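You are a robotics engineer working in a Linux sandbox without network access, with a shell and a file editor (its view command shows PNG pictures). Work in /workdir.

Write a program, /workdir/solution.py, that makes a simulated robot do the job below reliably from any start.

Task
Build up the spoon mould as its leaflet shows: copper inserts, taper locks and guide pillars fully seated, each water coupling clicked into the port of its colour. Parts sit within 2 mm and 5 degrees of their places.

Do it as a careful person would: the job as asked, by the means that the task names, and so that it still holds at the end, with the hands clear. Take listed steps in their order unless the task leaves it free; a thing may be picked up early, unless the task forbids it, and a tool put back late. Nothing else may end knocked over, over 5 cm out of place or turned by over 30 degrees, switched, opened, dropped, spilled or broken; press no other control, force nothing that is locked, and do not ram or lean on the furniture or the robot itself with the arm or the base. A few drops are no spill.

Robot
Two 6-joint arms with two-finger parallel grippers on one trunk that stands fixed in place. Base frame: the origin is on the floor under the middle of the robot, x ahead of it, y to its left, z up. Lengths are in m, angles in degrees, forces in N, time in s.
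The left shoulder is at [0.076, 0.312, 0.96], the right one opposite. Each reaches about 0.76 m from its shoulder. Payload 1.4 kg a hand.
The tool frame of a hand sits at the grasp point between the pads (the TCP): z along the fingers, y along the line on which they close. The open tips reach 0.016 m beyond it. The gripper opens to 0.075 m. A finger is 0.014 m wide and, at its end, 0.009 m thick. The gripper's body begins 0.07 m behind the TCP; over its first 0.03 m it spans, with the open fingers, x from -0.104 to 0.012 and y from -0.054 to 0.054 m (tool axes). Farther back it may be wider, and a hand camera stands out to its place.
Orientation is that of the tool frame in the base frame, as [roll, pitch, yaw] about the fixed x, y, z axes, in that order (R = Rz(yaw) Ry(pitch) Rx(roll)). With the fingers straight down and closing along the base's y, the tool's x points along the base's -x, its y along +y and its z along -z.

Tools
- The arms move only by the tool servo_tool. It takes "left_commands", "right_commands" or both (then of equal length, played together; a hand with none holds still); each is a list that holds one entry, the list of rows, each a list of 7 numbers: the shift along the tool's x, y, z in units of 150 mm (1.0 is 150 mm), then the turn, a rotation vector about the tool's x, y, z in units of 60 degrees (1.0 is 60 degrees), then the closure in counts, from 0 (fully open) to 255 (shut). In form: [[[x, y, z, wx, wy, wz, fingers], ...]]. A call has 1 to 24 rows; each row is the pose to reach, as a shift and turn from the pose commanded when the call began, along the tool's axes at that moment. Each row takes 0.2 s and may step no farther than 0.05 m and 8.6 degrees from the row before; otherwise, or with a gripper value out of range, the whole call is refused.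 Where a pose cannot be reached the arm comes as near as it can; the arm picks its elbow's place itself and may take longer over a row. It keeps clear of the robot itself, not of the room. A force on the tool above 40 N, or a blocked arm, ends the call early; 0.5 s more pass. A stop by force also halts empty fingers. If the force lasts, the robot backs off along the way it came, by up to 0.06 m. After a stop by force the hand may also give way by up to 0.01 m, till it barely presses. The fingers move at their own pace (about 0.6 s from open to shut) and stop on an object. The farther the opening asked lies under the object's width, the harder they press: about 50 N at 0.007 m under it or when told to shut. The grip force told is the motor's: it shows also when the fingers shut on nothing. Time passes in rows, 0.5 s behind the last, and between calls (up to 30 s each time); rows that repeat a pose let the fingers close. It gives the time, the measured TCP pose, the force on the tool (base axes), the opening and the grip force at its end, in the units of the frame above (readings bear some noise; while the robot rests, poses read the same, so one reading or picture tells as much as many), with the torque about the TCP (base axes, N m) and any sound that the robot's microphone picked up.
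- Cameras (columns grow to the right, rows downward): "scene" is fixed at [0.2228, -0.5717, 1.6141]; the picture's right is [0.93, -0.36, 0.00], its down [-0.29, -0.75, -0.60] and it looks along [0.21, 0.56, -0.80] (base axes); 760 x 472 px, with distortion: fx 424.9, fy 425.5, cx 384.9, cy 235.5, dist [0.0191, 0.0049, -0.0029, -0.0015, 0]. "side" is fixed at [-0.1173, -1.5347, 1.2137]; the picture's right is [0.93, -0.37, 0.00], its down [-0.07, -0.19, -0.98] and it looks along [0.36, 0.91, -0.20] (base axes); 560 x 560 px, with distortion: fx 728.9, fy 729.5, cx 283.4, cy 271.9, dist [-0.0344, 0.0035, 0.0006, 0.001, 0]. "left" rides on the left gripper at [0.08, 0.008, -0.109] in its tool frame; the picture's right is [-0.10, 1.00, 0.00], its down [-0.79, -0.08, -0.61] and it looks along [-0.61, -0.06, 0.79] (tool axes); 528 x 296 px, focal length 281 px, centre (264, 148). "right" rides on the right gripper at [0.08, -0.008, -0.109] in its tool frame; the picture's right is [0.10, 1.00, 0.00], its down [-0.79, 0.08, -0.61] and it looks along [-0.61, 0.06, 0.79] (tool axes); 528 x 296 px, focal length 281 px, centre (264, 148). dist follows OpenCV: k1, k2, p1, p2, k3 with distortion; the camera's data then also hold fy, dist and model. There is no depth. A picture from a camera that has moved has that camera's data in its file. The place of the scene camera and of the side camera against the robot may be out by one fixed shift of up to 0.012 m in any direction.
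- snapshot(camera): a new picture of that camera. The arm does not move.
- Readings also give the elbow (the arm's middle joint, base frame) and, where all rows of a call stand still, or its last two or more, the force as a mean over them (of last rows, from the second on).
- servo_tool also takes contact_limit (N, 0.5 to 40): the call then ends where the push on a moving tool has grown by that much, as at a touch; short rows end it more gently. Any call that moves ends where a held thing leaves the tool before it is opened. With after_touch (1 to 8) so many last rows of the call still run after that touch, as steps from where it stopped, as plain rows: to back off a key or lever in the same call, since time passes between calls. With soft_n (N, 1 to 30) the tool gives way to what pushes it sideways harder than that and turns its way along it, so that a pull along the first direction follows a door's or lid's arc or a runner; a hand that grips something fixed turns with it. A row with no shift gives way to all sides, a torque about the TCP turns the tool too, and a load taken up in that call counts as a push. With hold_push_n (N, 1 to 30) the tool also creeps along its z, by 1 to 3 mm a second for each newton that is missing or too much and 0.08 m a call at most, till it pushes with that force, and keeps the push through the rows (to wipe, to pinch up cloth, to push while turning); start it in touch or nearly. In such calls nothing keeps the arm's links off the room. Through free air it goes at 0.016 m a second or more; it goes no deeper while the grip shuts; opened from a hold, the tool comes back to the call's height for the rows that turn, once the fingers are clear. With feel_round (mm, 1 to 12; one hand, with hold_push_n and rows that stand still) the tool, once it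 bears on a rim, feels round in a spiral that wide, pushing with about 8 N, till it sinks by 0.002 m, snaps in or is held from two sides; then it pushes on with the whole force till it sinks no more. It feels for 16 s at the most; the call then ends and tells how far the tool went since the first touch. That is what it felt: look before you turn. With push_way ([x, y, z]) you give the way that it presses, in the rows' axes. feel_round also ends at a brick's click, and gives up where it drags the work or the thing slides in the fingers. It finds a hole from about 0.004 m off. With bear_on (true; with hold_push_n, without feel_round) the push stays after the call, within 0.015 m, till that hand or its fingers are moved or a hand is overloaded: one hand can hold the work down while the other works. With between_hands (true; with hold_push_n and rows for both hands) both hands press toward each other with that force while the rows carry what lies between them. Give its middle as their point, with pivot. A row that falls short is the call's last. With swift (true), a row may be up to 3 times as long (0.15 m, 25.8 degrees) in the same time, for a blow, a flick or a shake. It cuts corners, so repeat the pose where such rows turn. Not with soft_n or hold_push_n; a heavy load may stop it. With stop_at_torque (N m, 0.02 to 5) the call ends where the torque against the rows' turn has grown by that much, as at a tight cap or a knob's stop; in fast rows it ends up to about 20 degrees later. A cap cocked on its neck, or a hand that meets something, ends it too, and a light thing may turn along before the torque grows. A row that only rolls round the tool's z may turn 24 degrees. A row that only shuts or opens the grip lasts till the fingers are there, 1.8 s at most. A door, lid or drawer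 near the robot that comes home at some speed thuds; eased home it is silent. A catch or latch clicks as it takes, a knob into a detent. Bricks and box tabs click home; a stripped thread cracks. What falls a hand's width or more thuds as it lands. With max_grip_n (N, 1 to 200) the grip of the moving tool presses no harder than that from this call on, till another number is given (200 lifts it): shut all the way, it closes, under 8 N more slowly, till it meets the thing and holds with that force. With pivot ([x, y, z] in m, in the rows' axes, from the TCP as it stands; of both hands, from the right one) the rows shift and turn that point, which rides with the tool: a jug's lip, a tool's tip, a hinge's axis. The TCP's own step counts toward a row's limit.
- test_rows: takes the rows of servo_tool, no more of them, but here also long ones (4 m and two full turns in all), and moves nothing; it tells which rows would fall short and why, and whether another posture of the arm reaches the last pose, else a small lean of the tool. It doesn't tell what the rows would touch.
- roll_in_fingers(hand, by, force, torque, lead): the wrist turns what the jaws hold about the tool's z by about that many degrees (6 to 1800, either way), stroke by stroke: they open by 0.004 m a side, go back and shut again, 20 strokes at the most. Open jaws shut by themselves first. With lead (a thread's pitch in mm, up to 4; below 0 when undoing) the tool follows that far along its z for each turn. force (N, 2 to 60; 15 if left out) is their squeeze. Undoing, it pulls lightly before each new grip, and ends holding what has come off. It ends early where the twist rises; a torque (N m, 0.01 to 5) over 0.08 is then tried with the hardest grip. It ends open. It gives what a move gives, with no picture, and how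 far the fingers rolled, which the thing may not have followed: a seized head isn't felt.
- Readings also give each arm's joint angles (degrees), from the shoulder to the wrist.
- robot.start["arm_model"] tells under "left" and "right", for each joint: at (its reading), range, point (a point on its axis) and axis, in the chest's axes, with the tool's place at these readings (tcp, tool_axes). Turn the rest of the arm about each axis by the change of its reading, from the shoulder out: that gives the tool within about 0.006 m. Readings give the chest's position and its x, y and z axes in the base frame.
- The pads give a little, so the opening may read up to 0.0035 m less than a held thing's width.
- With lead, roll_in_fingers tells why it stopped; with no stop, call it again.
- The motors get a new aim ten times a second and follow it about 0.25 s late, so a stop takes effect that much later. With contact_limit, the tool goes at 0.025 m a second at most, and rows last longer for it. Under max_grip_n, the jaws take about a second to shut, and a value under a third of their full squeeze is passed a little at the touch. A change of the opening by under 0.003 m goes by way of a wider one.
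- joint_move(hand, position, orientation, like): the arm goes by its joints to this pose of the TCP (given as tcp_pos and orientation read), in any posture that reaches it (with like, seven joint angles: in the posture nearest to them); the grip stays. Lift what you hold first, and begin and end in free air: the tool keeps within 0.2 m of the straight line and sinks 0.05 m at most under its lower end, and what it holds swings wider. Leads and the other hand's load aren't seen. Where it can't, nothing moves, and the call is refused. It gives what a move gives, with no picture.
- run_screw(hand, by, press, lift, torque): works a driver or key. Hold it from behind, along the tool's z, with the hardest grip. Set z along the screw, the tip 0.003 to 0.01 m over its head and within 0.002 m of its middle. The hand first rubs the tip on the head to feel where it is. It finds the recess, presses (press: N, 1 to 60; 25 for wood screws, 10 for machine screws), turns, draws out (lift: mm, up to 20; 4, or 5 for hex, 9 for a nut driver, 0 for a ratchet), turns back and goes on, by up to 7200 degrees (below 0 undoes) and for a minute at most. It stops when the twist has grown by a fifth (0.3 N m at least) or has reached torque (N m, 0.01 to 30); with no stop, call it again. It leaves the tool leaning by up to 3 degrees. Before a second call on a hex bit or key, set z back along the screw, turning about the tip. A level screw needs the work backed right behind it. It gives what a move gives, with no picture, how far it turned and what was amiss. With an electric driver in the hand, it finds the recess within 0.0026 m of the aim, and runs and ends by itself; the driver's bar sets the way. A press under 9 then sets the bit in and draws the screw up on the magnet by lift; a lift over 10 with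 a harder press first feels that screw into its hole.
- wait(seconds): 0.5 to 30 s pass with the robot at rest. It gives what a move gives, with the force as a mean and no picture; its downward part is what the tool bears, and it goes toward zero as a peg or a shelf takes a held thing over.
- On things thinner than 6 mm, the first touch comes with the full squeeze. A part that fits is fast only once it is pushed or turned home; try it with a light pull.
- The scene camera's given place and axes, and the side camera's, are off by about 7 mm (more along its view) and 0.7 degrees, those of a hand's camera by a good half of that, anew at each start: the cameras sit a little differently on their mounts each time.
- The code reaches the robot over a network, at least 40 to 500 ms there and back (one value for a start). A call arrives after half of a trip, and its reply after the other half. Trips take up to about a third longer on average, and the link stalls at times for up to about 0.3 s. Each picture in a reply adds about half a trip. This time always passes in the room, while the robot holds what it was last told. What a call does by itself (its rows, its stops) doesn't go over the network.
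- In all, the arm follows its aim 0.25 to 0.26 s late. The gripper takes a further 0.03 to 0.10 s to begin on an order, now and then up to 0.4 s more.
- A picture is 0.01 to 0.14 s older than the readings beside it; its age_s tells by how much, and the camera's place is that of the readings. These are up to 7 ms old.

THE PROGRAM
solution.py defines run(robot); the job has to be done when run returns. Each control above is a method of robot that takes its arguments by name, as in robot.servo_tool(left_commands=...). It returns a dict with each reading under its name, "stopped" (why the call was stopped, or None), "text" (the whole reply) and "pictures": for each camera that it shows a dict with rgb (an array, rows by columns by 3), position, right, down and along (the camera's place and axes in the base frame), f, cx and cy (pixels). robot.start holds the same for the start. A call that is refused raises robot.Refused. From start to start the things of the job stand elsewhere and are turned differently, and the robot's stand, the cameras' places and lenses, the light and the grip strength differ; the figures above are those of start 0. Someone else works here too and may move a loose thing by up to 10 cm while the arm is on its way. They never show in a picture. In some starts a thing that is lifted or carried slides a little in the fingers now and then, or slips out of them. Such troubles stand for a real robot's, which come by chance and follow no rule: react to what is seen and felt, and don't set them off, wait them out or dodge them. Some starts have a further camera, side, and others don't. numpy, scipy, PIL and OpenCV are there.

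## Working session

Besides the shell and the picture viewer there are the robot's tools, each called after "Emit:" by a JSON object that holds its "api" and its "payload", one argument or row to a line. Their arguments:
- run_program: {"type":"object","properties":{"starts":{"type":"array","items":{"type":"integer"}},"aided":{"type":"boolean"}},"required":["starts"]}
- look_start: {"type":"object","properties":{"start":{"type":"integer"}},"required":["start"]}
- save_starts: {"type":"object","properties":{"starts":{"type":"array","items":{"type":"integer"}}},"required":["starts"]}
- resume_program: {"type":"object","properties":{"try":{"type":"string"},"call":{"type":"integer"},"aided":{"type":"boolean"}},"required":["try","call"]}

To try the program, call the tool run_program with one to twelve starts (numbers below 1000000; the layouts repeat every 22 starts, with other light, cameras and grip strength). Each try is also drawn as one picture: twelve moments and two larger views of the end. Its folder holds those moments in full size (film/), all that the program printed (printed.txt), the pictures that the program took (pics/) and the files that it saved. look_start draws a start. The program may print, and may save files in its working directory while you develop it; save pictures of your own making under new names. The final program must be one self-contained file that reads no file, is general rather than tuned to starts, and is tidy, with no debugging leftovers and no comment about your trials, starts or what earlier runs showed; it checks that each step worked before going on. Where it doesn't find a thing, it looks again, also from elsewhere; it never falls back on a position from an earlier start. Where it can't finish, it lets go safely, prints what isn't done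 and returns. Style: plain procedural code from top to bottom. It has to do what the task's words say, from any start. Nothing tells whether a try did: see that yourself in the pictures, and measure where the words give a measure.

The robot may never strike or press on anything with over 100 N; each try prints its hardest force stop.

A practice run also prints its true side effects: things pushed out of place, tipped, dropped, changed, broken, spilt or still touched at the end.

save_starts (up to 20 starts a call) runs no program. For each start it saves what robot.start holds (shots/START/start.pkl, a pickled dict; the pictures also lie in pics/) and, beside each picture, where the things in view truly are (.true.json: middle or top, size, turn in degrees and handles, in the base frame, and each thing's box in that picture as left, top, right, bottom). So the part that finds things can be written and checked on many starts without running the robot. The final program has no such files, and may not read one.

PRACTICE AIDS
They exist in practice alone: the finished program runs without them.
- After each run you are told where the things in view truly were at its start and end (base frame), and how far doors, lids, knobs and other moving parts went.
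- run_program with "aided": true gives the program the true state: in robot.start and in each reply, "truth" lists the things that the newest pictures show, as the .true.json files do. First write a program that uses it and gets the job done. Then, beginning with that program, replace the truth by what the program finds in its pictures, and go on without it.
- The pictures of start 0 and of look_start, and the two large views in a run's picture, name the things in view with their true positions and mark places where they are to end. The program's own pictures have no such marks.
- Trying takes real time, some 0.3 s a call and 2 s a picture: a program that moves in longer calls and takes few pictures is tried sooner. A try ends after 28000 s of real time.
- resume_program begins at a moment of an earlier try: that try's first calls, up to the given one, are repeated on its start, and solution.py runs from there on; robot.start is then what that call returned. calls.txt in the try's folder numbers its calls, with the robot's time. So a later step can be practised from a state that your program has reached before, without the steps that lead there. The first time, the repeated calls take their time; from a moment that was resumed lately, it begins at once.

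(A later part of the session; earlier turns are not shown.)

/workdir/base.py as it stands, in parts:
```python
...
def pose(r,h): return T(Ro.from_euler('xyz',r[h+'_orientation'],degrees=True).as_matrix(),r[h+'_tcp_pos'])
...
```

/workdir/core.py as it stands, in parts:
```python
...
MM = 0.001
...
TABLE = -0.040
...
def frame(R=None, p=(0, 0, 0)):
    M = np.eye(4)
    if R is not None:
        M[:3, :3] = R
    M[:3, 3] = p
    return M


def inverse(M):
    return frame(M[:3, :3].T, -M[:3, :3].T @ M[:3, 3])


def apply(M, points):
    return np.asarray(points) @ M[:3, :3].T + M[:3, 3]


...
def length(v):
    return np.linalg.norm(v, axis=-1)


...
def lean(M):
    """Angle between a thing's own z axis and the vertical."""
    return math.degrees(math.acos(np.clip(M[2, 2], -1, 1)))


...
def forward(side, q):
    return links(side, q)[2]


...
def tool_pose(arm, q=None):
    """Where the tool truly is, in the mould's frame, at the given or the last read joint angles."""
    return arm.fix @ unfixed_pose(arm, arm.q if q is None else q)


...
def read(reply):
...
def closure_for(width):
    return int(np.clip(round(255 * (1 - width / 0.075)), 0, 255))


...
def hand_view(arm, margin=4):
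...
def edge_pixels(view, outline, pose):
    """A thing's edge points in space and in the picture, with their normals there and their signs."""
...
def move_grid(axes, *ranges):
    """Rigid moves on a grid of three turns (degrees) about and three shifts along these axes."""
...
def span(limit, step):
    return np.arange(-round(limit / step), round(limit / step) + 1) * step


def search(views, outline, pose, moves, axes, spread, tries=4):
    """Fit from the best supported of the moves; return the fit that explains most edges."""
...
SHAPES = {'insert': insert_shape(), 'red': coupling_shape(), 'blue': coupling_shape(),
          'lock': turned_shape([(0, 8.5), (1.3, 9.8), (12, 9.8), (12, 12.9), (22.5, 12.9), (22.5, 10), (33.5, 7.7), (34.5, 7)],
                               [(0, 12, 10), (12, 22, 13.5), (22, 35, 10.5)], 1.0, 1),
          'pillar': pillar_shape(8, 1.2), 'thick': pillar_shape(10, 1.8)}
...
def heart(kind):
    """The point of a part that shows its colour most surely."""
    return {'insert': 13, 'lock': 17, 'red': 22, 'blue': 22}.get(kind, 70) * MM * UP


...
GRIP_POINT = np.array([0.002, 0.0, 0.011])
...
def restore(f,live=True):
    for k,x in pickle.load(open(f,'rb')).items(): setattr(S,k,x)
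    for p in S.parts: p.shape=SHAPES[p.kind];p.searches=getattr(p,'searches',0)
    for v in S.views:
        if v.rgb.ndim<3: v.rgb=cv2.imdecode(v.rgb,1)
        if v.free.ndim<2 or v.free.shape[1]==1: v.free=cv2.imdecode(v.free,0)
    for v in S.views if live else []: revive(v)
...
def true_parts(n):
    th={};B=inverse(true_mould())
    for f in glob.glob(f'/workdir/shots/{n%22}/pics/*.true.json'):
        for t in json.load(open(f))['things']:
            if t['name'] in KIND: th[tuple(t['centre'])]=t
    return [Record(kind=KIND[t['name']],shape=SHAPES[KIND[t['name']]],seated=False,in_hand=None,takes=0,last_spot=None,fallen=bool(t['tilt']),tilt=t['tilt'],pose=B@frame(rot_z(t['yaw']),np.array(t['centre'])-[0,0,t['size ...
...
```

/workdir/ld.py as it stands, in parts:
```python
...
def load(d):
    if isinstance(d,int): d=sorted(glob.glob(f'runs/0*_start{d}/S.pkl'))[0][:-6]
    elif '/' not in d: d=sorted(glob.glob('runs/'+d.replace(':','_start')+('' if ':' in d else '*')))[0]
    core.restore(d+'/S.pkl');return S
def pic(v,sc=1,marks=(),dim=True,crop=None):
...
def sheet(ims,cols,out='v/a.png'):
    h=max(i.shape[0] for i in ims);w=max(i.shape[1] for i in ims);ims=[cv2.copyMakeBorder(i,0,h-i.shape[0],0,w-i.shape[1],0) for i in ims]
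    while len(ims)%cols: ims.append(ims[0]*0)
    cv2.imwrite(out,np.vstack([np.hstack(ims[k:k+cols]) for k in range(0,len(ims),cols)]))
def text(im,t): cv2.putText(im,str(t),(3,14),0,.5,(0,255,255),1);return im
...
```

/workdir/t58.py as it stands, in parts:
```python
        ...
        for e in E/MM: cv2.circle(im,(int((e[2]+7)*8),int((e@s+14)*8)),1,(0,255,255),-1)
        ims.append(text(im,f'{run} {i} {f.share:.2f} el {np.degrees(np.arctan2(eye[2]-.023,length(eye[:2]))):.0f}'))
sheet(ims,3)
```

```bash
cd /workdir; cat > t70.py <<'EOF'
from ld import *
ims=[]
for run,vs,pos in (('033:182',(44,45),(133.1,230.2)),('033:194',(38,39,40,43,44),(213,251))):
    S=load(run)
    T=true_parts(int(run[4:]));print([ (p.pose[:3,3]*1000).round(1) for p in T if p.kind=='lock'])
    for i in vs:
        v=S.views[i];sh=SHAPES['lock'];P=frame(p=[pos[0]*MM,pos[1]*MM,TABLE])
        ax=frame(p=apply(P,heart('lock')))
        mv=move_grid(ax,0,0,0,span(.012,.002),span(.008,.002),span(.006,.002))
        f=search([v],sh.outline,P,mv,ax,[.5,.5,.1,.01,.01,.01],4)
        cov=np.linalg.inv(f.information[3:,3:])
        print(run,i,bool(v.placed),round(f.share,2),f.count,f.pose[:3,3]*1000,'sd',np.sqrt(np.diag(cov))*1000,'cam',v.pose[:3,3]*1000,'q',v.q)
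        px=edge_pixels(v,sh.outline,f.pose)[1]
        ims.append(text(pic(v,1,[(px[::2],(0,255,255))]),f'{run} {i}'))
sheet(ims,3)
EOF
python t70.py; tail -30 runs/033_start182/printed.txt | cut -c1-300
```

```text
[array([-63. , 269. , -40.5]), array([121. , 203. , -40.5])]
033:182 44 True 0.93 84 [133.26 230.39 -39.59] sd [0.51 0.47 0.27] cam [ 23.78 327.23  27.38] q [ -0.17  69.55  48.18  17.7   60.77 -24.86]
033:182 45 False 0.94 65 [131.99 230.65 -39.26] sd [0.81 0.3  0.44] cam [ -1.02 275.01  56.48] q [ 4.49 68.89 43.75 23.85 82.5  -6.8 ]
[array([-78. , 294. , -40.5]), array([215. , 252. , -40.5])]
033:194 38 False 0.93 59 [215.54 249.18 -40.47] sd [0.8 0.3 0.2] cam [ 77.69 297.95  12.88] q [ -3.71  75.38  41.78  -3.    73.61 -10.08]
033:194 39 False 0.9 50 [212.16 250.85 -40.69] sd [1.01 0.36 0.21] cam [ 78.98 294.85  14.59] q [ -3.4   75.    42.25  -3.59  73.58 -10.06]
033:194 40 False 0.97 58 [209.69 252.17 -45.77] sd [0.76 0.27 0.23] cam [ 73.69 297.18  14.55] q [ -3.46  77.    37.53   2.14  73.97 -10.89]
033:194 43 False 0.94 54 [211.53 248.62 -40.18] sd [0.8  0.3  0.23] cam [ 76.53 295.52  19.69] q [ -3.34  76.46  37.64   1.52  74.02 -10.56]
033:194 44 False 0.93 44 [207.97 253.47 -40.38] sd [1.22 0.39 0.26] cam [ 74.72 293.61  21.63] q [ -3.17  75.73  38.57   1.82  73.7  -10.65]
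Trying again: the fingers did not get to the part
Trying again: the fingers did not close on the part
Not done: lock
END [t=955 real=1319 cpu=208 m=483 v=83]
```

View /workdir/v/a.png

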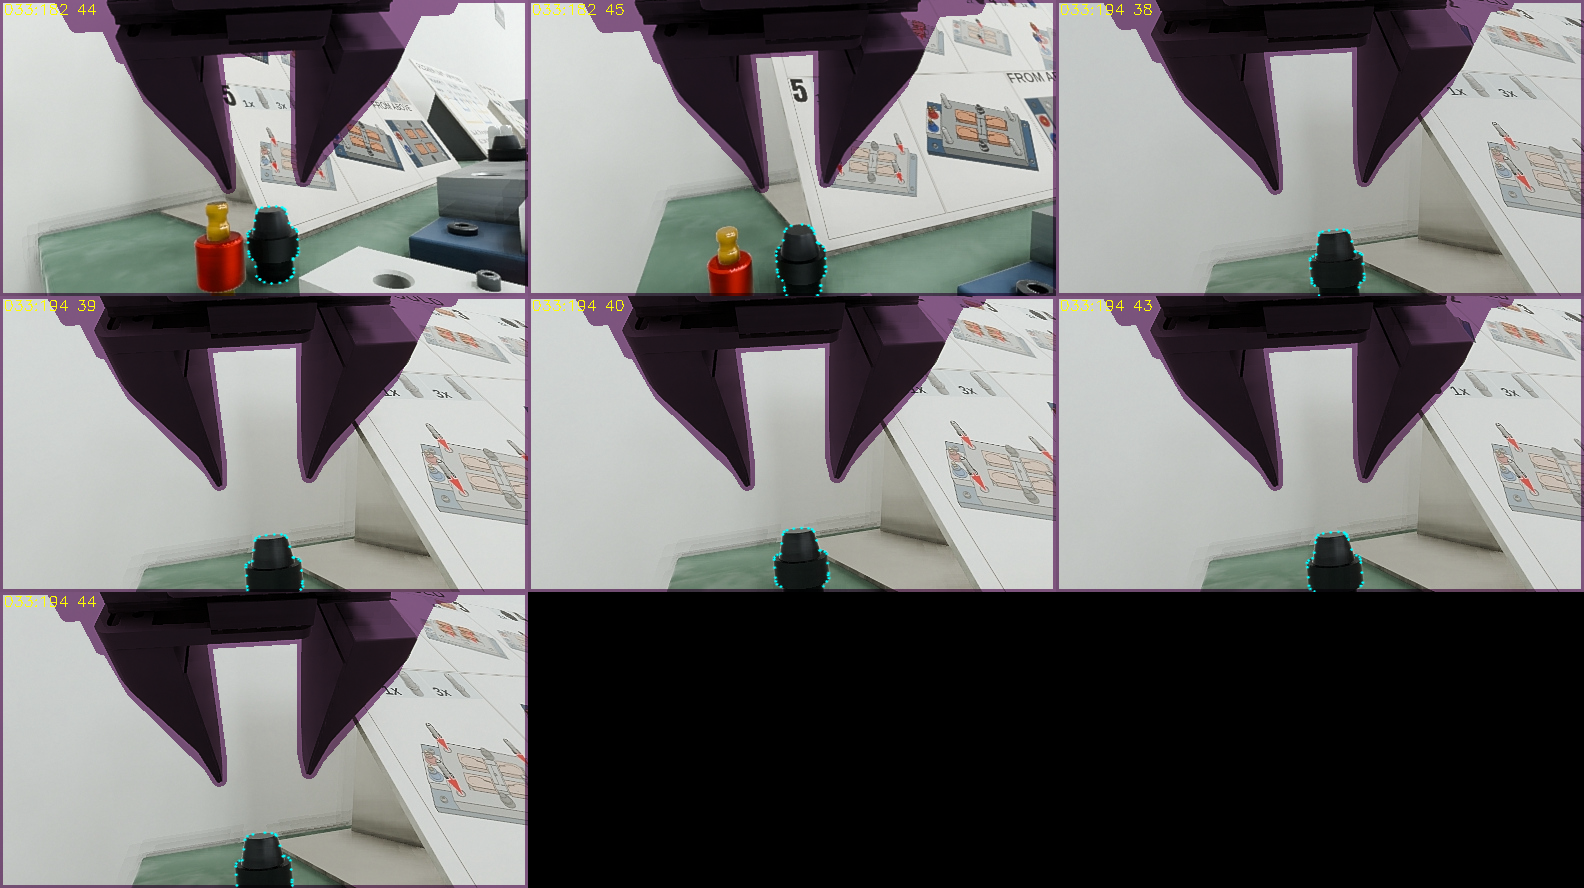

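```bash
cd /workdir; awk '$0 ~ /./' runs/033_start182/calls.txt | awk '{print substr($0,1,110)}' | awk 'NR>=235 && NR<=290' | head -70; grep -n "39[0-9]\.\|38[0-9]\." runs/033_start194/calls.txt | cut -c1-100 | head -20
```

```text
235 493.0 s servo_tool
236 493.9 s joint_move
237 494.1 s snapshot
238 497.3 s servo_tool
239 499.6 s servo_tool
240 501.2 s servo_tool
241 502.3 s servo_tool
242 504.1 s servo_tool
243 505.7 s servo_tool
244 510.4 s servo_tool
245 511.3 s joint_move
246 511.5 s snapshot
247 518.3 s servo_tool
248 521.4 s servo_tool
249 522.3 s joint_move
250 522.5 s snapshot
251 528.5 s servo_tool
252 531.0 s servo_tool
253 531.9 s joint_move
254 532.1 s snapshot
255 538.9 s servo_tool
256 541.3 s servo_tool
257 542.2 s joint_move
258 542.4 s snapshot
259 550.6 s servo_tool
260 552.6 s servo_tool
261 553.5 s joint_move
262 553.7 s snapshot
263 583.9 s servo_tool
264 584.8 s joint_move
265 585.0 s snapshot
266 588.5 s servo_tool
267 590.8 s servo_tool
268 593.1 s servo_tool
269 594.9 s servo_tool
270 596.0 s servo_tool
271 600.4 s servo_tool
272 601.3 s joint_move
273 602.9 s servo_tool
274 603.0 s snapshot
275 606.0 s servo_tool
276 607.9 s servo_tool
277 609.2 s servo_tool
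278 611.4 s servo_tool
279 612.7 s servo_tool
280 614.8 s servo_tool
281 617.0 s servo_tool
282 618.0 s servo_tool
283 619.1 s servo_tool
284 621.0 s servo_tool
285 622.8 s servo_tool
286 622.9 s snapshot
287 628.1 s servo_tool
288 629.0 s joint_move
289 629.1 s snapshot
290 631.8 s servo_tool
185:185 380.1 s joint_move
186:186 380.3 s snapshot
187:187 383.2 s servo_tool
188:188 385.4 s servo_tool
189:189 386.9 s servo_tool
190:190 388.2 s servo_tool
191:191 389.2 s servo_tool
192:192 390.8 s servo_tool
```

```bash
cd /workdir; cat > exp.py <<'EOF'
R=S.robot;restore('/workdir/runs/033_start182/S.pkl',False);S.robot=R;S.views=[];read(R.start)
arm=S.arms[0];arm.fix=np.eye(4);arm.held=None
hand_view(arm);print(arm.q,arm.width,apply(tool_pose(arm),GRIP_POINT)*1000)
for w in (0.03,0.024,0.019,0.012,0):
    r=read(R.servo_tool(left_commands=[[[0,0,0,0,0,0,closure_for(w)]]]))
    hand_view(arm);print(w,arm.q,arm.width,r['left_ft_force'],r['left_grasp_force'])
EOF
```

```text
(no output)
```

Emit:
{"api": "resume_program", "payload": {
  "try": "033_start182",
  "call": 240
}}

```text
start 182: the program ran to its end; ended at 509 s after 11 calls; force stops 0; side effects: none; picture: runs/034_start182/film.png
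truly, at the start (base frame, m): cavity insert middle [0.44, 0.235, 0.752], turned -28.0 degrees; cavity insert middle [0.349, 0.103, 0.752], turned 149.0 degrees; cavity insert middle [0.422, -0.086, 0.752], turned 34.0 degrees; cavity insert middle [0.424, -0.261, 0.752], turned 152.0 degrees; guide pillar middle [0.69, -0.29, 0.778], turned 180.0 degrees; guide pillar middle [0.697, -0.245, 0.778], turned 47.0 degrees; guide pillar middle [0.469, -0.177, 0.778], turned -126.0 degrees; thick guide pillar middle [0.617, -0.287, 0.778], turned 73.0 degrees; taper lock middle [0.696, 0.203, 0.757], turned 7.0 degrees; taper lock middle [0.512, 0.269, 0.757], turned 162.0 degrees; blue water coupling middle [0.559, 0.226, 0.763], turned 165.0 degrees; red water coupling middle [0.699, 0.268, 0.763], turned 47.0 degrees; blue hose plug middle [0.396, -0.438, 0.747], turned 180.0 degrees; yellow hose plug middle [0.436, -0.438, 0.747], turned 180.0 degrees; blue hose plug middle [0.476, -0.438, 0.747], turned 180.0 degrees; yellow hose plug middle [0.516, -0.438, 0.747], turned 180.0 degrees
truly, at the end (base frame, m): cavity insert middle [0.606, -0.047, 0.779], turned -90.0 degrees; cavity insert middle [0.544, 0.047, 0.779], turned 90.0 degrees; cavity insert middle [0.606, 0.047, 0.779], turned 90.0 degrees; cavity insert middle [0.544, -0.047, 0.779], turned -90.0 degrees; guide pillar middle [0.69, -0.29, 0.778], turned 180.0 degrees; guide pillar middle [0.697, -0.245, 0.778], turned 47.0 degrees; guide pillar middle [0.469, -0.177, 0.778], turned -126.0 degrees; thick guide pillar middle [0.617, -0.287, 0.778], turned 73.0 degrees; taper lock middle [0.73, 0.223, 0.757], turned -9.0 degrees; taper lock middle [0.647, 0.0, 0.786], turned 117.0 degrees; blue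 water coupling middle [0.559, 0.226, 0.763], turned 165.0 degrees; red water coupling middle [0.699, 0.268, 0.763], turned 47.0 degrees; mould leaflet middle [0.829, 0.0, 0.873], turned -90.0 degrees; blue hose plug middle [0.396, -0.438, 0.747], turned 180.0 degrees; yellow hose plug middle [0.436, -0.438, 0.747], turned 180.0 degrees; blue hose plug middle [0.476, -0.438, 0.747], turned 180.0 degrees
0 [ 4.5 70.8 48.9 17.  81.8 -7.4] 0.0 [-1.6, -0.4, 3.0] 42.1
END [t=955 real=443 cpu=4 m=151 v=6]
```

```bash
cd /workdir; cat runs/034_start182/log.txt; cat > t71.py <<'EOF'
from ld import *
S=load('034:182');ims=[]
sh=SHAPES['lock'];P=frame(p=[.133,.230,TABLE])
for i,v in enumerate(S.views):
    ax=frame(p=apply(P,heart('lock')))
    mv=move_grid(ax,0,0,0,span(.02,.002),span(.008,.002),span(.008,.002))
    f=search([v],sh.outline,P,mv,ax,[3,3,.1,.01,.01,.01],4);P=f.pose
    H=v.pose@inverse(v.arm.mount)
    print(i,round(f.share,2),f.count,f.pose[:3,3]*1000,lean(f.pose),'grip',apply(H,GRIP_POINT)*1000,v.width)
    px=edge_pixels(v,sh.outline,f.pose)[1]
    ims.append(text(pic(v,2,[(px[::2],(0,255,255))],dim=False,crop=((264,130),520,400)),i))
sheet(ims,3)
EOF
python t71.py
```

```text
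[ 4.5 70.5 49.  17.2 82.2 -7.3] 0.0306 [129.4 231.  -11. ]
0.03 [ 4.5 70.7 48.8 17.2 82.1 -7.3] 0.0306 [-4.6, 0.6, 3.1] 0.1
0.024 [ 4.5 70.7 48.9 17.  81.9 -7.4] 0.0244 [-4.4, 0.2, 3.1] 0.2
0.019 [ 4.5 70.7 48.9 17.  81.9 -7.4] 0.0196 [-6.7, 1.7, 3.2] 0.0
0.012 [ 4.5 70.8 48.9 17.  81.8 -7.4] 0.012 [-9.5, 1.0, 2.6] 0.0
0 [ 4.5 70.8 48.9 17.  81.8 -7.4] 0.0 [-1.6, -0.4, 3.0] 42.1
END [t=955 real=443 cpu=4 m=151 v=6]
0 0.7 80 [132.77 230.5  -39.97] 1.119659330757313 grip [129.39 230.96 -10.98] 0.0306
1 0.64 78 [133.39 230.   -41.14] 1.6815630710130076 grip [129.37 230.53 -12.27] 0.0306
2 0.78 65 [142.63 226.02 -41.31] 3.087876581189111 grip [129.51 229.67 -12.22] 0.0244
3 0.76 54 [144.19 224.91 -41.25] 4.999156199864714 grip [129.57 229.42 -12.17] 0.0196
4 0.91 44 [155.83 221.53 -40.98] 3.424481954993946 grip [129.17 229.17 -13.38] 0.012
5 0.91 57 [153.88 222.12 -40.23] 2.8588386379267705 grip [129.16 229.07 -13.38] 0.0
```

View /workdir/v/a.png

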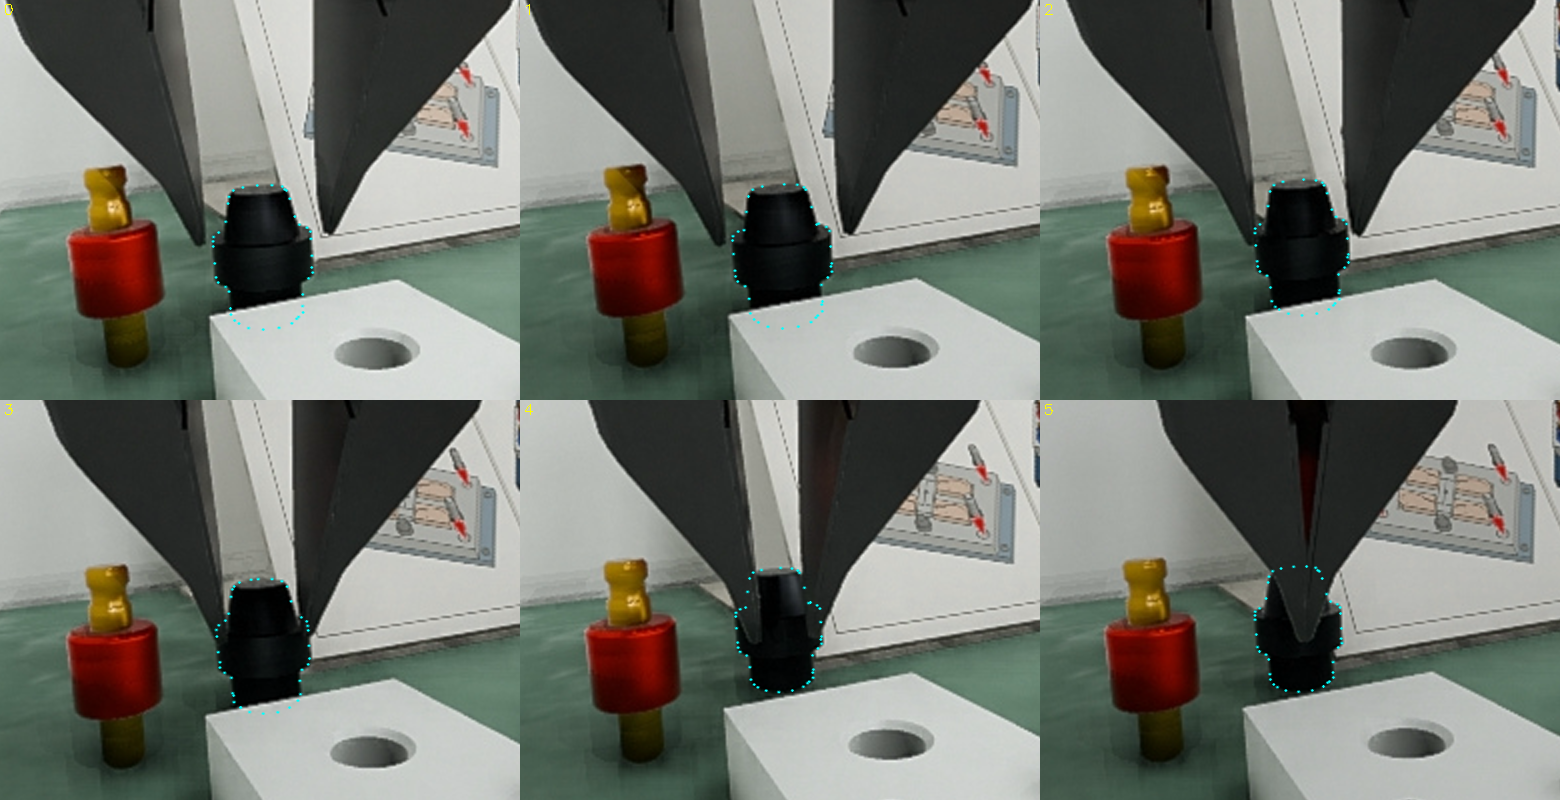

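```bash
cd /workdir; sed -i 's/033_start182/033_start194/' exp.py; cat >> exp.py <<'EOF'
for c in ('scene','side'):
    try: R.snapshot(camera=c)
    except Exception as e: print(e)
EOF
```

```text
(no output)
```

Emit:
{"api": "resume_program", "payload": {
  "try": "033_start194",
  "call": 189
}}

```text
start 194: the program ran to its end; ended at 395 s after 13 calls; force stops 0; side effects: none; picture: runs/035_start194/film.png
truly, at the start (base frame, m): cavity insert middle [0.484, 0.281, 0.752], turned -8.0 degrees; cavity insert middle [0.42, -0.006, 0.752], turned -53.0 degrees; cavity insert middle [0.409, -0.155, 0.752], turned -154.0 degrees; cavity insert middle [0.42, -0.085, 0.752], turned 6.0 degrees; guide pillar middle [0.526, -0.296, 0.778], turned -5.0 degrees; guide pillar middle [0.622, -0.138, 0.778], turned 171.0 degrees; guide pillar middle [0.691, 0.007, 0.778], turned -87.0 degrees; thick guide pillar middle [0.489, -0.216, 0.778], turned -76.0 degrees; taper lock middle [0.79, 0.302, 0.757], turned -151.0 degrees; taper lock middle [0.497, 0.344, 0.757], turned 39.0 degrees; blue water coupling middle [0.408, 0.285, 0.763], turned -110.0 degrees; red water coupling middle [0.476, 0.181, 0.763], turned 33.0 degrees; blue hose plug middle [0.396, -0.388, 0.747], turned 180.0 degrees; yellow hose plug middle [0.436, -0.388, 0.747], turned 180.0 degrees; blue hose plug middle [0.476, -0.388, 0.747], turned 180.0 degrees; yellow hose plug middle [0.516, -0.388, 0.747], turned 180.0 degrees
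truly, at the end (base frame, m): cavity insert middle [0.544, 0.097, 0.779], turned 90.0 degrees; cavity insert middle [0.544, 0.003, 0.779], turned -90.0 degrees; cavity insert middle [0.606, 0.003, 0.779], turned -90.0 degrees; cavity insert middle [0.606, 0.097, 0.779], turned 90.0 degrees; guide pillar middle [0.526, -0.296, 0.778], turned -5.0 degrees; guide pillar middle [0.622, -0.138, 0.778], turned 171.0 degrees; guide pillar middle [0.691, 0.007, 0.778], turned -87.0 degrees; thick guide pillar middle [0.489, -0.216, 0.778], turned -76.0 degrees; taper lock middle [0.788, 0.3, 0.757], turned -149.0 degrees; taper lock middle [0.647, 0.05, 0.786], turned 24.0 degrees; blue water coupling middle [0.408, 0.285, 0.763], turned -110.0 degrees; red water coupling middle [0.476, 0.181, 0.763], turned 33.0 degrees; mould leaflet middle [0.815, 0.049, 0.873], turned -90.0 degrees; blue hose plug middle [0.396, -0.388, 0.747], turned 180.0 degrees; yellow hose plug middle [0.436, -0.388, 0.747], turned 180.0 degrees; blue hose plug middle [0.476, -0.388, 0.747], turned 180.0 degrees
0 [-3.2 79.3 41.5 -9.2 73.2 -9.4] 0.0001 [-12.5, -1.6, 3.0] 43.8
END [t=908 real=308 cpu=11 m=150 v=6]
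```

```bash
cd /workdir; cat runs/035_start194/log.txt; sed -i 's/034:182/035:194/; s/\[.133,.230/[.215,.251/' t71.py; python t71.py
```

```text
[-3.4 79.  42.2 -7.7 73.5 -9.9] 0.0426 [214.1 249.7  -7.6]
0.03 [-3.3 79.2 41.9 -8.3 73.5 -9.7] 0.0294 [-9.0, -0.7, 2.7] 0.1
0.024 [-3.2 79.2 41.5 -8.4 73.4 -9.5] 0.0249 [-11.5, -0.6, 2.9] 0.1
0.019 [-3.2 79.3 41.4 -8.5 73.3 -9.5] 0.0192 [-10.9, -0.8, 3.3] 0.2
0.012 [-3.2 79.3 41.5 -9.1 73.3 -9.4] 0.0113 [-13.8, -0.6, 3.0] 0.0
0 [-3.2 79.3 41.5 -9.2 73.2 -9.4] 0.0001 [-12.5, -1.6, 3.0] 43.8
END [t=908 real=308 cpu=11 m=150 v=6]
0 0.92 83 [214.82 251.89 -41.92] 1.0447310412247957 grip [214.11 249.69  -7.63] 0.0426
1 0.93 83 [216.24 251.25 -41.07] 1.6973287076853836 grip [216.38 248.7   -5.11] 0.0294
2 0.94 78 [216.18 251.42 -41.23] 0.7018992143521308 grip [218.03 247.97  -1.9 ] 0.0249
3 0.94 77 [215.87 250.18 -41.19] 0.5678726503543371 grip [218.33 247.67  -1.6 ] 0.0192
4 0.94 72 [213.5  249.26 -41.54] 0.4860288110488936 grip [219.52 247.62  -0.34] 0.0113
5 0.91 80 [212.51 249.47 -42.29] 0.38531464773023616 grip [219.64 247.44  -0.13] 0.0001
```

View /workdir/v/a.png

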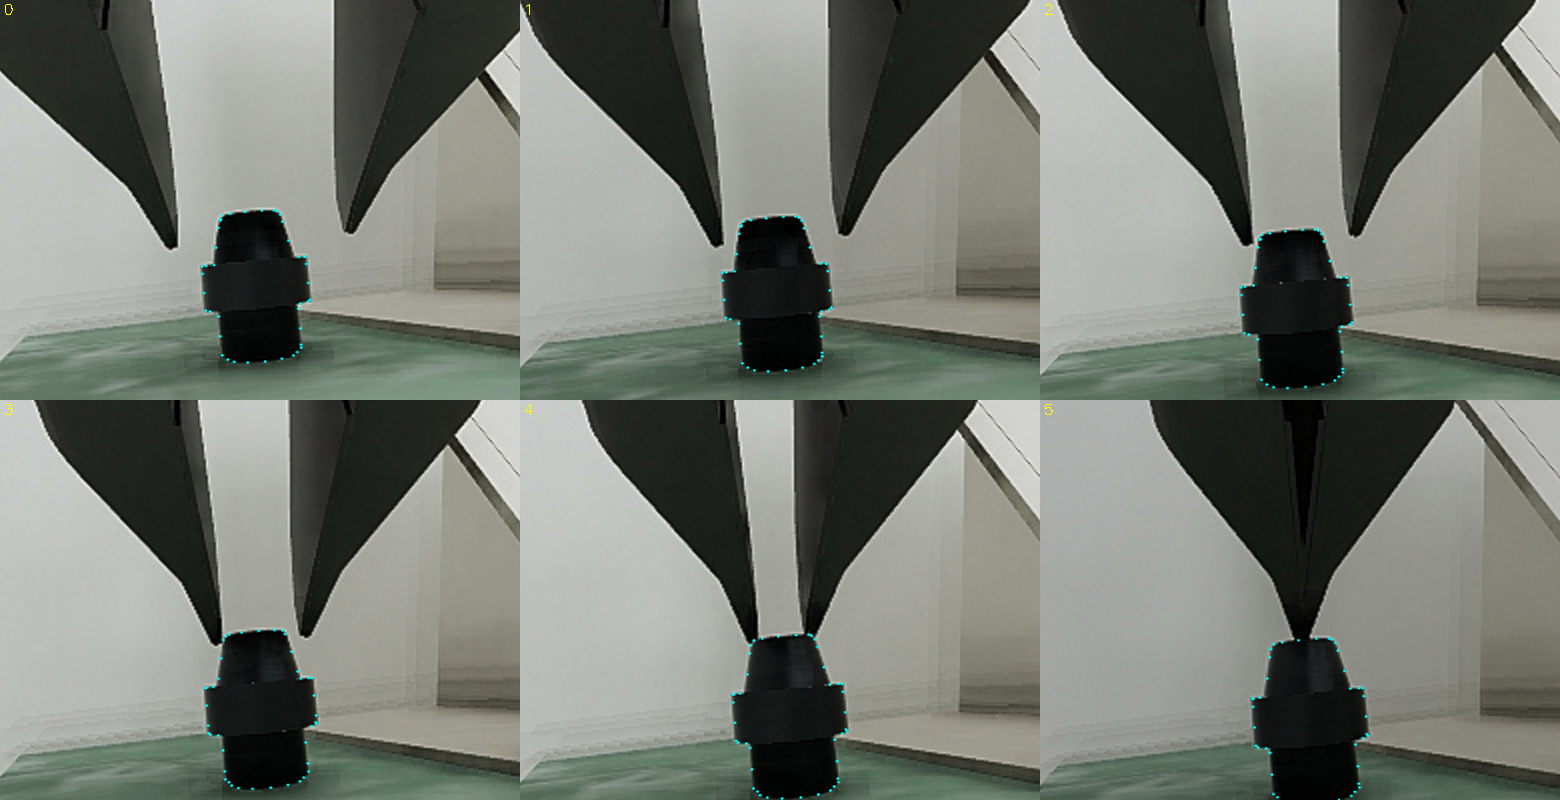

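```bash
cd /workdir; rm exp.py; cat > t72.py <<'EOF'
from ld import *
rows=[]
for d in sorted(glob.glob('runs/03[03]_start*')):
    s=pickle.load(open(d+'/S.pkl','rb'));last={}
    for l in s['log']:
        if l[0]!='drive': continue
        n,aim,rd_,f,t=l[1:6]
        if n in last and np.allclose(last[n][0],aim) and t-last[n][2]<3:
            side=1 if n=='left' else -1
            dp=(forward(side,rd_)-forward(side,last[n][1]))[:3,3]*1000
            rows.append((np.r_[aim-last[n][1]],rd_-last[n][1],dp,rd_[2],t-last[n][2]))
        last[n]=(aim,rd_,t)
E=np.array([r[0] for r in rows]);D=np.array([r[1] for r in rows]);P=np.array([r[2] for r in rows]);Q=np.array([r[3] for r in rows]);T=np.array([r[4] for r in rows])
for name,m in (('short',T<1.2),('long',T>=1.2)):
  print(name,m.sum(),'move mm pct',np.percentile(length(P[m]),[50,75,90,97,100]))
  for j in range(6):
    out=[]
    for lo,hi in ((-4,-1.6),(-1.6,-1.1),(-1.1,-.6),(-.6,-.2),(-.2,.2),(.2,.6),(.6,1.1),(1.1,1.6),(1.6,4)):
        k=m&(E[:,j]>lo)&(E[:,j]<=hi)
        out.append(f'{D[k,j].mean():5.2f}±{D[k,j].std():.2f}({k.sum():3d})' if k.sum()>1 else ' '*15)
    print(j+1,' '.join(out))
m=(T>=1.2)
for lo,hi in ((20,45),(45,55),(55,70),(70,170)): k=m&(Q>lo)&(Q<=hi);print(lo,hi,k.sum(),np.percentile(length(P[k]),[50,90,100]) if k.any() else '')
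EOF
python t72.py
```

```text
short 916 move mm pct [ 0.7   1.29  2.35  5.01 16.47]
1                                 -0.16±0.12(  6) -0.02±0.03(273) -0.00±0.04(344)  0.02±0.04(285)  0.05±0.04(  7)                                
2 -0.04±0.10(123) -0.03±0.11( 26)  0.03±0.05( 12)  0.01±0.09( 15)  0.01±0.07(109)  0.02±0.07( 26)  0.02±0.11(137)  0.02±0.08(291)  0.09±0.16(174)
3 -0.40±0.37( 62) -0.08±0.24( 93) -0.04±0.15( 65)  0.00±0.17( 53) -0.02±0.17(132)  0.03±0.14(133)  0.05±0.13(272)  0.25±0.27( 85)  0.89±0.44( 20)
4 -0.32±0.31(253) -0.21±0.23(247) -0.09±0.16(122) -0.07±0.16( 15)  0.02±0.10( 84)  0.01±0.28( 19)  0.06±0.13( 59)  0.11±0.16( 77)  0.29±0.25( 24)
5 -0.06±0.09( 30) -0.13±0.12(166) -0.04±0.08(233) -0.01±0.05( 19)  0.02±0.11( 94)  0.00±0.02(  4)  0.04±0.08(181)  0.11±0.12(171)  0.12±0.12( 18)
6                 -0.36±0.16(119) -0.13±0.13(280) -0.01±0.06( 36) -0.00±0.05( 86)  0.01±0.07( 40)  0.10±0.12(280)  0.35±0.13( 72)  1.64±0.20(  2)
long 150 move mm pct [ 0.46  0.79  1.32  3.77 12.08]
1                                                 -0.02±0.03( 48) -0.01±0.05( 69)  0.02±0.04( 32)                                                
2                                                                 -0.01±0.05( 64) -0.09±0.18(  2) -0.01±0.03( 10)  0.01±0.04( 44)  0.04±0.07( 30)
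3                 -0.12±0.02(  2)                 -0.01±0.03(  2) -0.00±0.10( 71)  0.00±0.07( 20)  0.07±0.09( 48)  0.06±0.13(  5)                
4 -0.35±0.25( 22) -0.24±0.17( 41) -0.11±0.15( 17) -0.11±0.12(  6)  0.01±0.13( 64)                                                                
5                 -0.11±0.14( 13) -0.06±0.12( 34)                  0.01±0.11( 66)                  0.03±0.10( 26)  0.08±0.05(  9)                
6                                 -0.07±0.09( 37) -0.02±0.07( 11) -0.01±0.06( 65)  0.01±0.06( 11)  0.10±0.05( 24)                                
20 45 10 [ 1.37  4.76 12.08]
45 55 20 [0.23 0.92 1.46]
55 70 44 [0.39 1.05 4.04]
70 170 76 [0.51 1.16 4.08]
```

```bash
cd /workdir; cat > t73.py <<'EOF'
from ld import *
s=pickle.load(open('runs/033_start194/S.pkl','rb'))
for l in s['log']:
    if l[0]=='drive' and (377<l[5]<390 or 480<l[5]<520): print(f'{l[5]:.1f}',l[3],'aim-q',l[2]-l[3],np.array(l[4]))
print(s['arms'][0].drag)
EOF
python t73.py
```

```text
379.2 [ -3.84  75.49  41.68  -2.78  73.65 -10.09] aim-q [ 0.36  1.45 -1.34 -2.03  0.91 -0.77] [-15.1  -0.2   1.6]
380.1 [ -3.83  75.38  41.85  -3.08  73.73 -10.08] aim-q [ 0.36  1.56 -1.51 -1.73  0.83 -0.78] [-14.8   0.4   2.7]
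383.2 [-3.62 74.54 42.93 -4.25 73.16 -9.58] aim-q [ 0.46  1.96 -1.83 -1.24 -1.1   0.55] [-14.9  -0.5   2.5]
385.4 [-3.19 74.56 42.85 -4.49 73.58 -9.61] aim-q [ 0.31  2.15 -1.87 -1.2  -1.51  0.57] [-14.1  -0.3   2.9]
386.9 [-3.15 79.17 41.96 -7.75 73.45 -9.58] aim-q [ 0.3   1.99 -1.82 -1.56 -1.36  0.56] [-15.9  -0.4   4.1]
388.2 [-3.14 79.28 40.82 -8.63 72.99 -9.57] aim-q [ 0.29  1.88 -0.68 -0.68 -0.9   0.55] [-14.   -0.6   3.7]
389.2 [-3.14 79.32 41.12 -8.84 72.91 -9.59] aim-q [ 0.29  1.84 -0.97 -0.47 -0.81  0.57] [-17.2  -1.    3.7]
480.4 [ -2.79  81.15  36.65  -5.13  74.45 -10.07] aim-q [0.29 1.77 0.15 0.96 0.95 0.54] [-0.1 -0.4  2.7]
481.9 [ -3.05  73.2   40.79  -3.91  74.37 -10.08] aim-q [ 0.09 -1.56 -0.71  2.37  0.18  0.02] [ 6.6  0.9 -3.6]
497.8 [ -3.3   75.68  39.29   1.68  73.61 -10.64] aim-q [-0.41  2.01 -2.62  1.69 -1.18 -0.63] [-18.7  -3.3   1.8]
498.7 [ -3.29  75.84  38.47   1.9   73.58 -10.65] aim-q [-0.42  1.85 -1.81  1.47 -1.15 -0.62] [-17.2  -1.7   1.7]
501.9 [ -3.45  75.45  38.31   0.61  73.94 -10.58] aim-q [-0.46  1.9  -0.7  -1.38  1.15  0.81] [-9.6 -0.1  3. ]
503.8 [ -3.66  75.98  39.3    1.03  73.7  -10.54] aim-q [-0.42  1.75 -1.18 -1.36  1.37  0.79] [-14.1  -2.8   2.3]
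505.7 [ -3.65  75.59  38.88   0.99  74.04 -10.6 ] aim-q [-0.46  2.04 -0.86 -1.4   1.04  0.85] [-10.1  -0.9   3.3]
507.6 [ -3.68  76.08  39.36   0.73  73.86 -10.54] aim-q [-0.4   1.77 -1.18 -1.05  1.21  0.79] [-12.4  -1.    2.8]
509.1 [ -3.68  80.02  39.18  -3.05  73.87 -10.58] aim-q [-0.38  2.11 -1.54 -1.03  1.22  0.85] [-9.2 -1.5  3.2]
510.2 [ -3.67  79.91  39.37  -3.8   74.17 -10.32] aim-q [-0.39  2.23 -1.73 -0.28  0.93  0.59] [-14.   -1.4   2.9]
516.6 [ 30.98  22.01 126.69 -36.4   90.41  -0.12] aim-q [ 0.18  0.83  0.43 -4.69  1.38  0.55] [1.3 0.2 3.3]
517.7 [ 30.95  26.24 127.89 -43.23  90.37  -0.13] aim-q [ 0.21  0.81  0.54 -3.38  1.42  0.55] [0.8 0.5 1.8]
518.6 [ 30.99  26.19 127.99 -43.69  90.41  -0.11] aim-q [ 0.17  0.85  0.44 -2.93  1.38  0.54] [ 0.2 -0.4  2.7]
{1: array([0.18, 1.4 , 0.96, 1.69, 1.37, 0.68]), -1: array([0.29, 1.61, 1.81, 1.77, 1.37, 0.52])}
```

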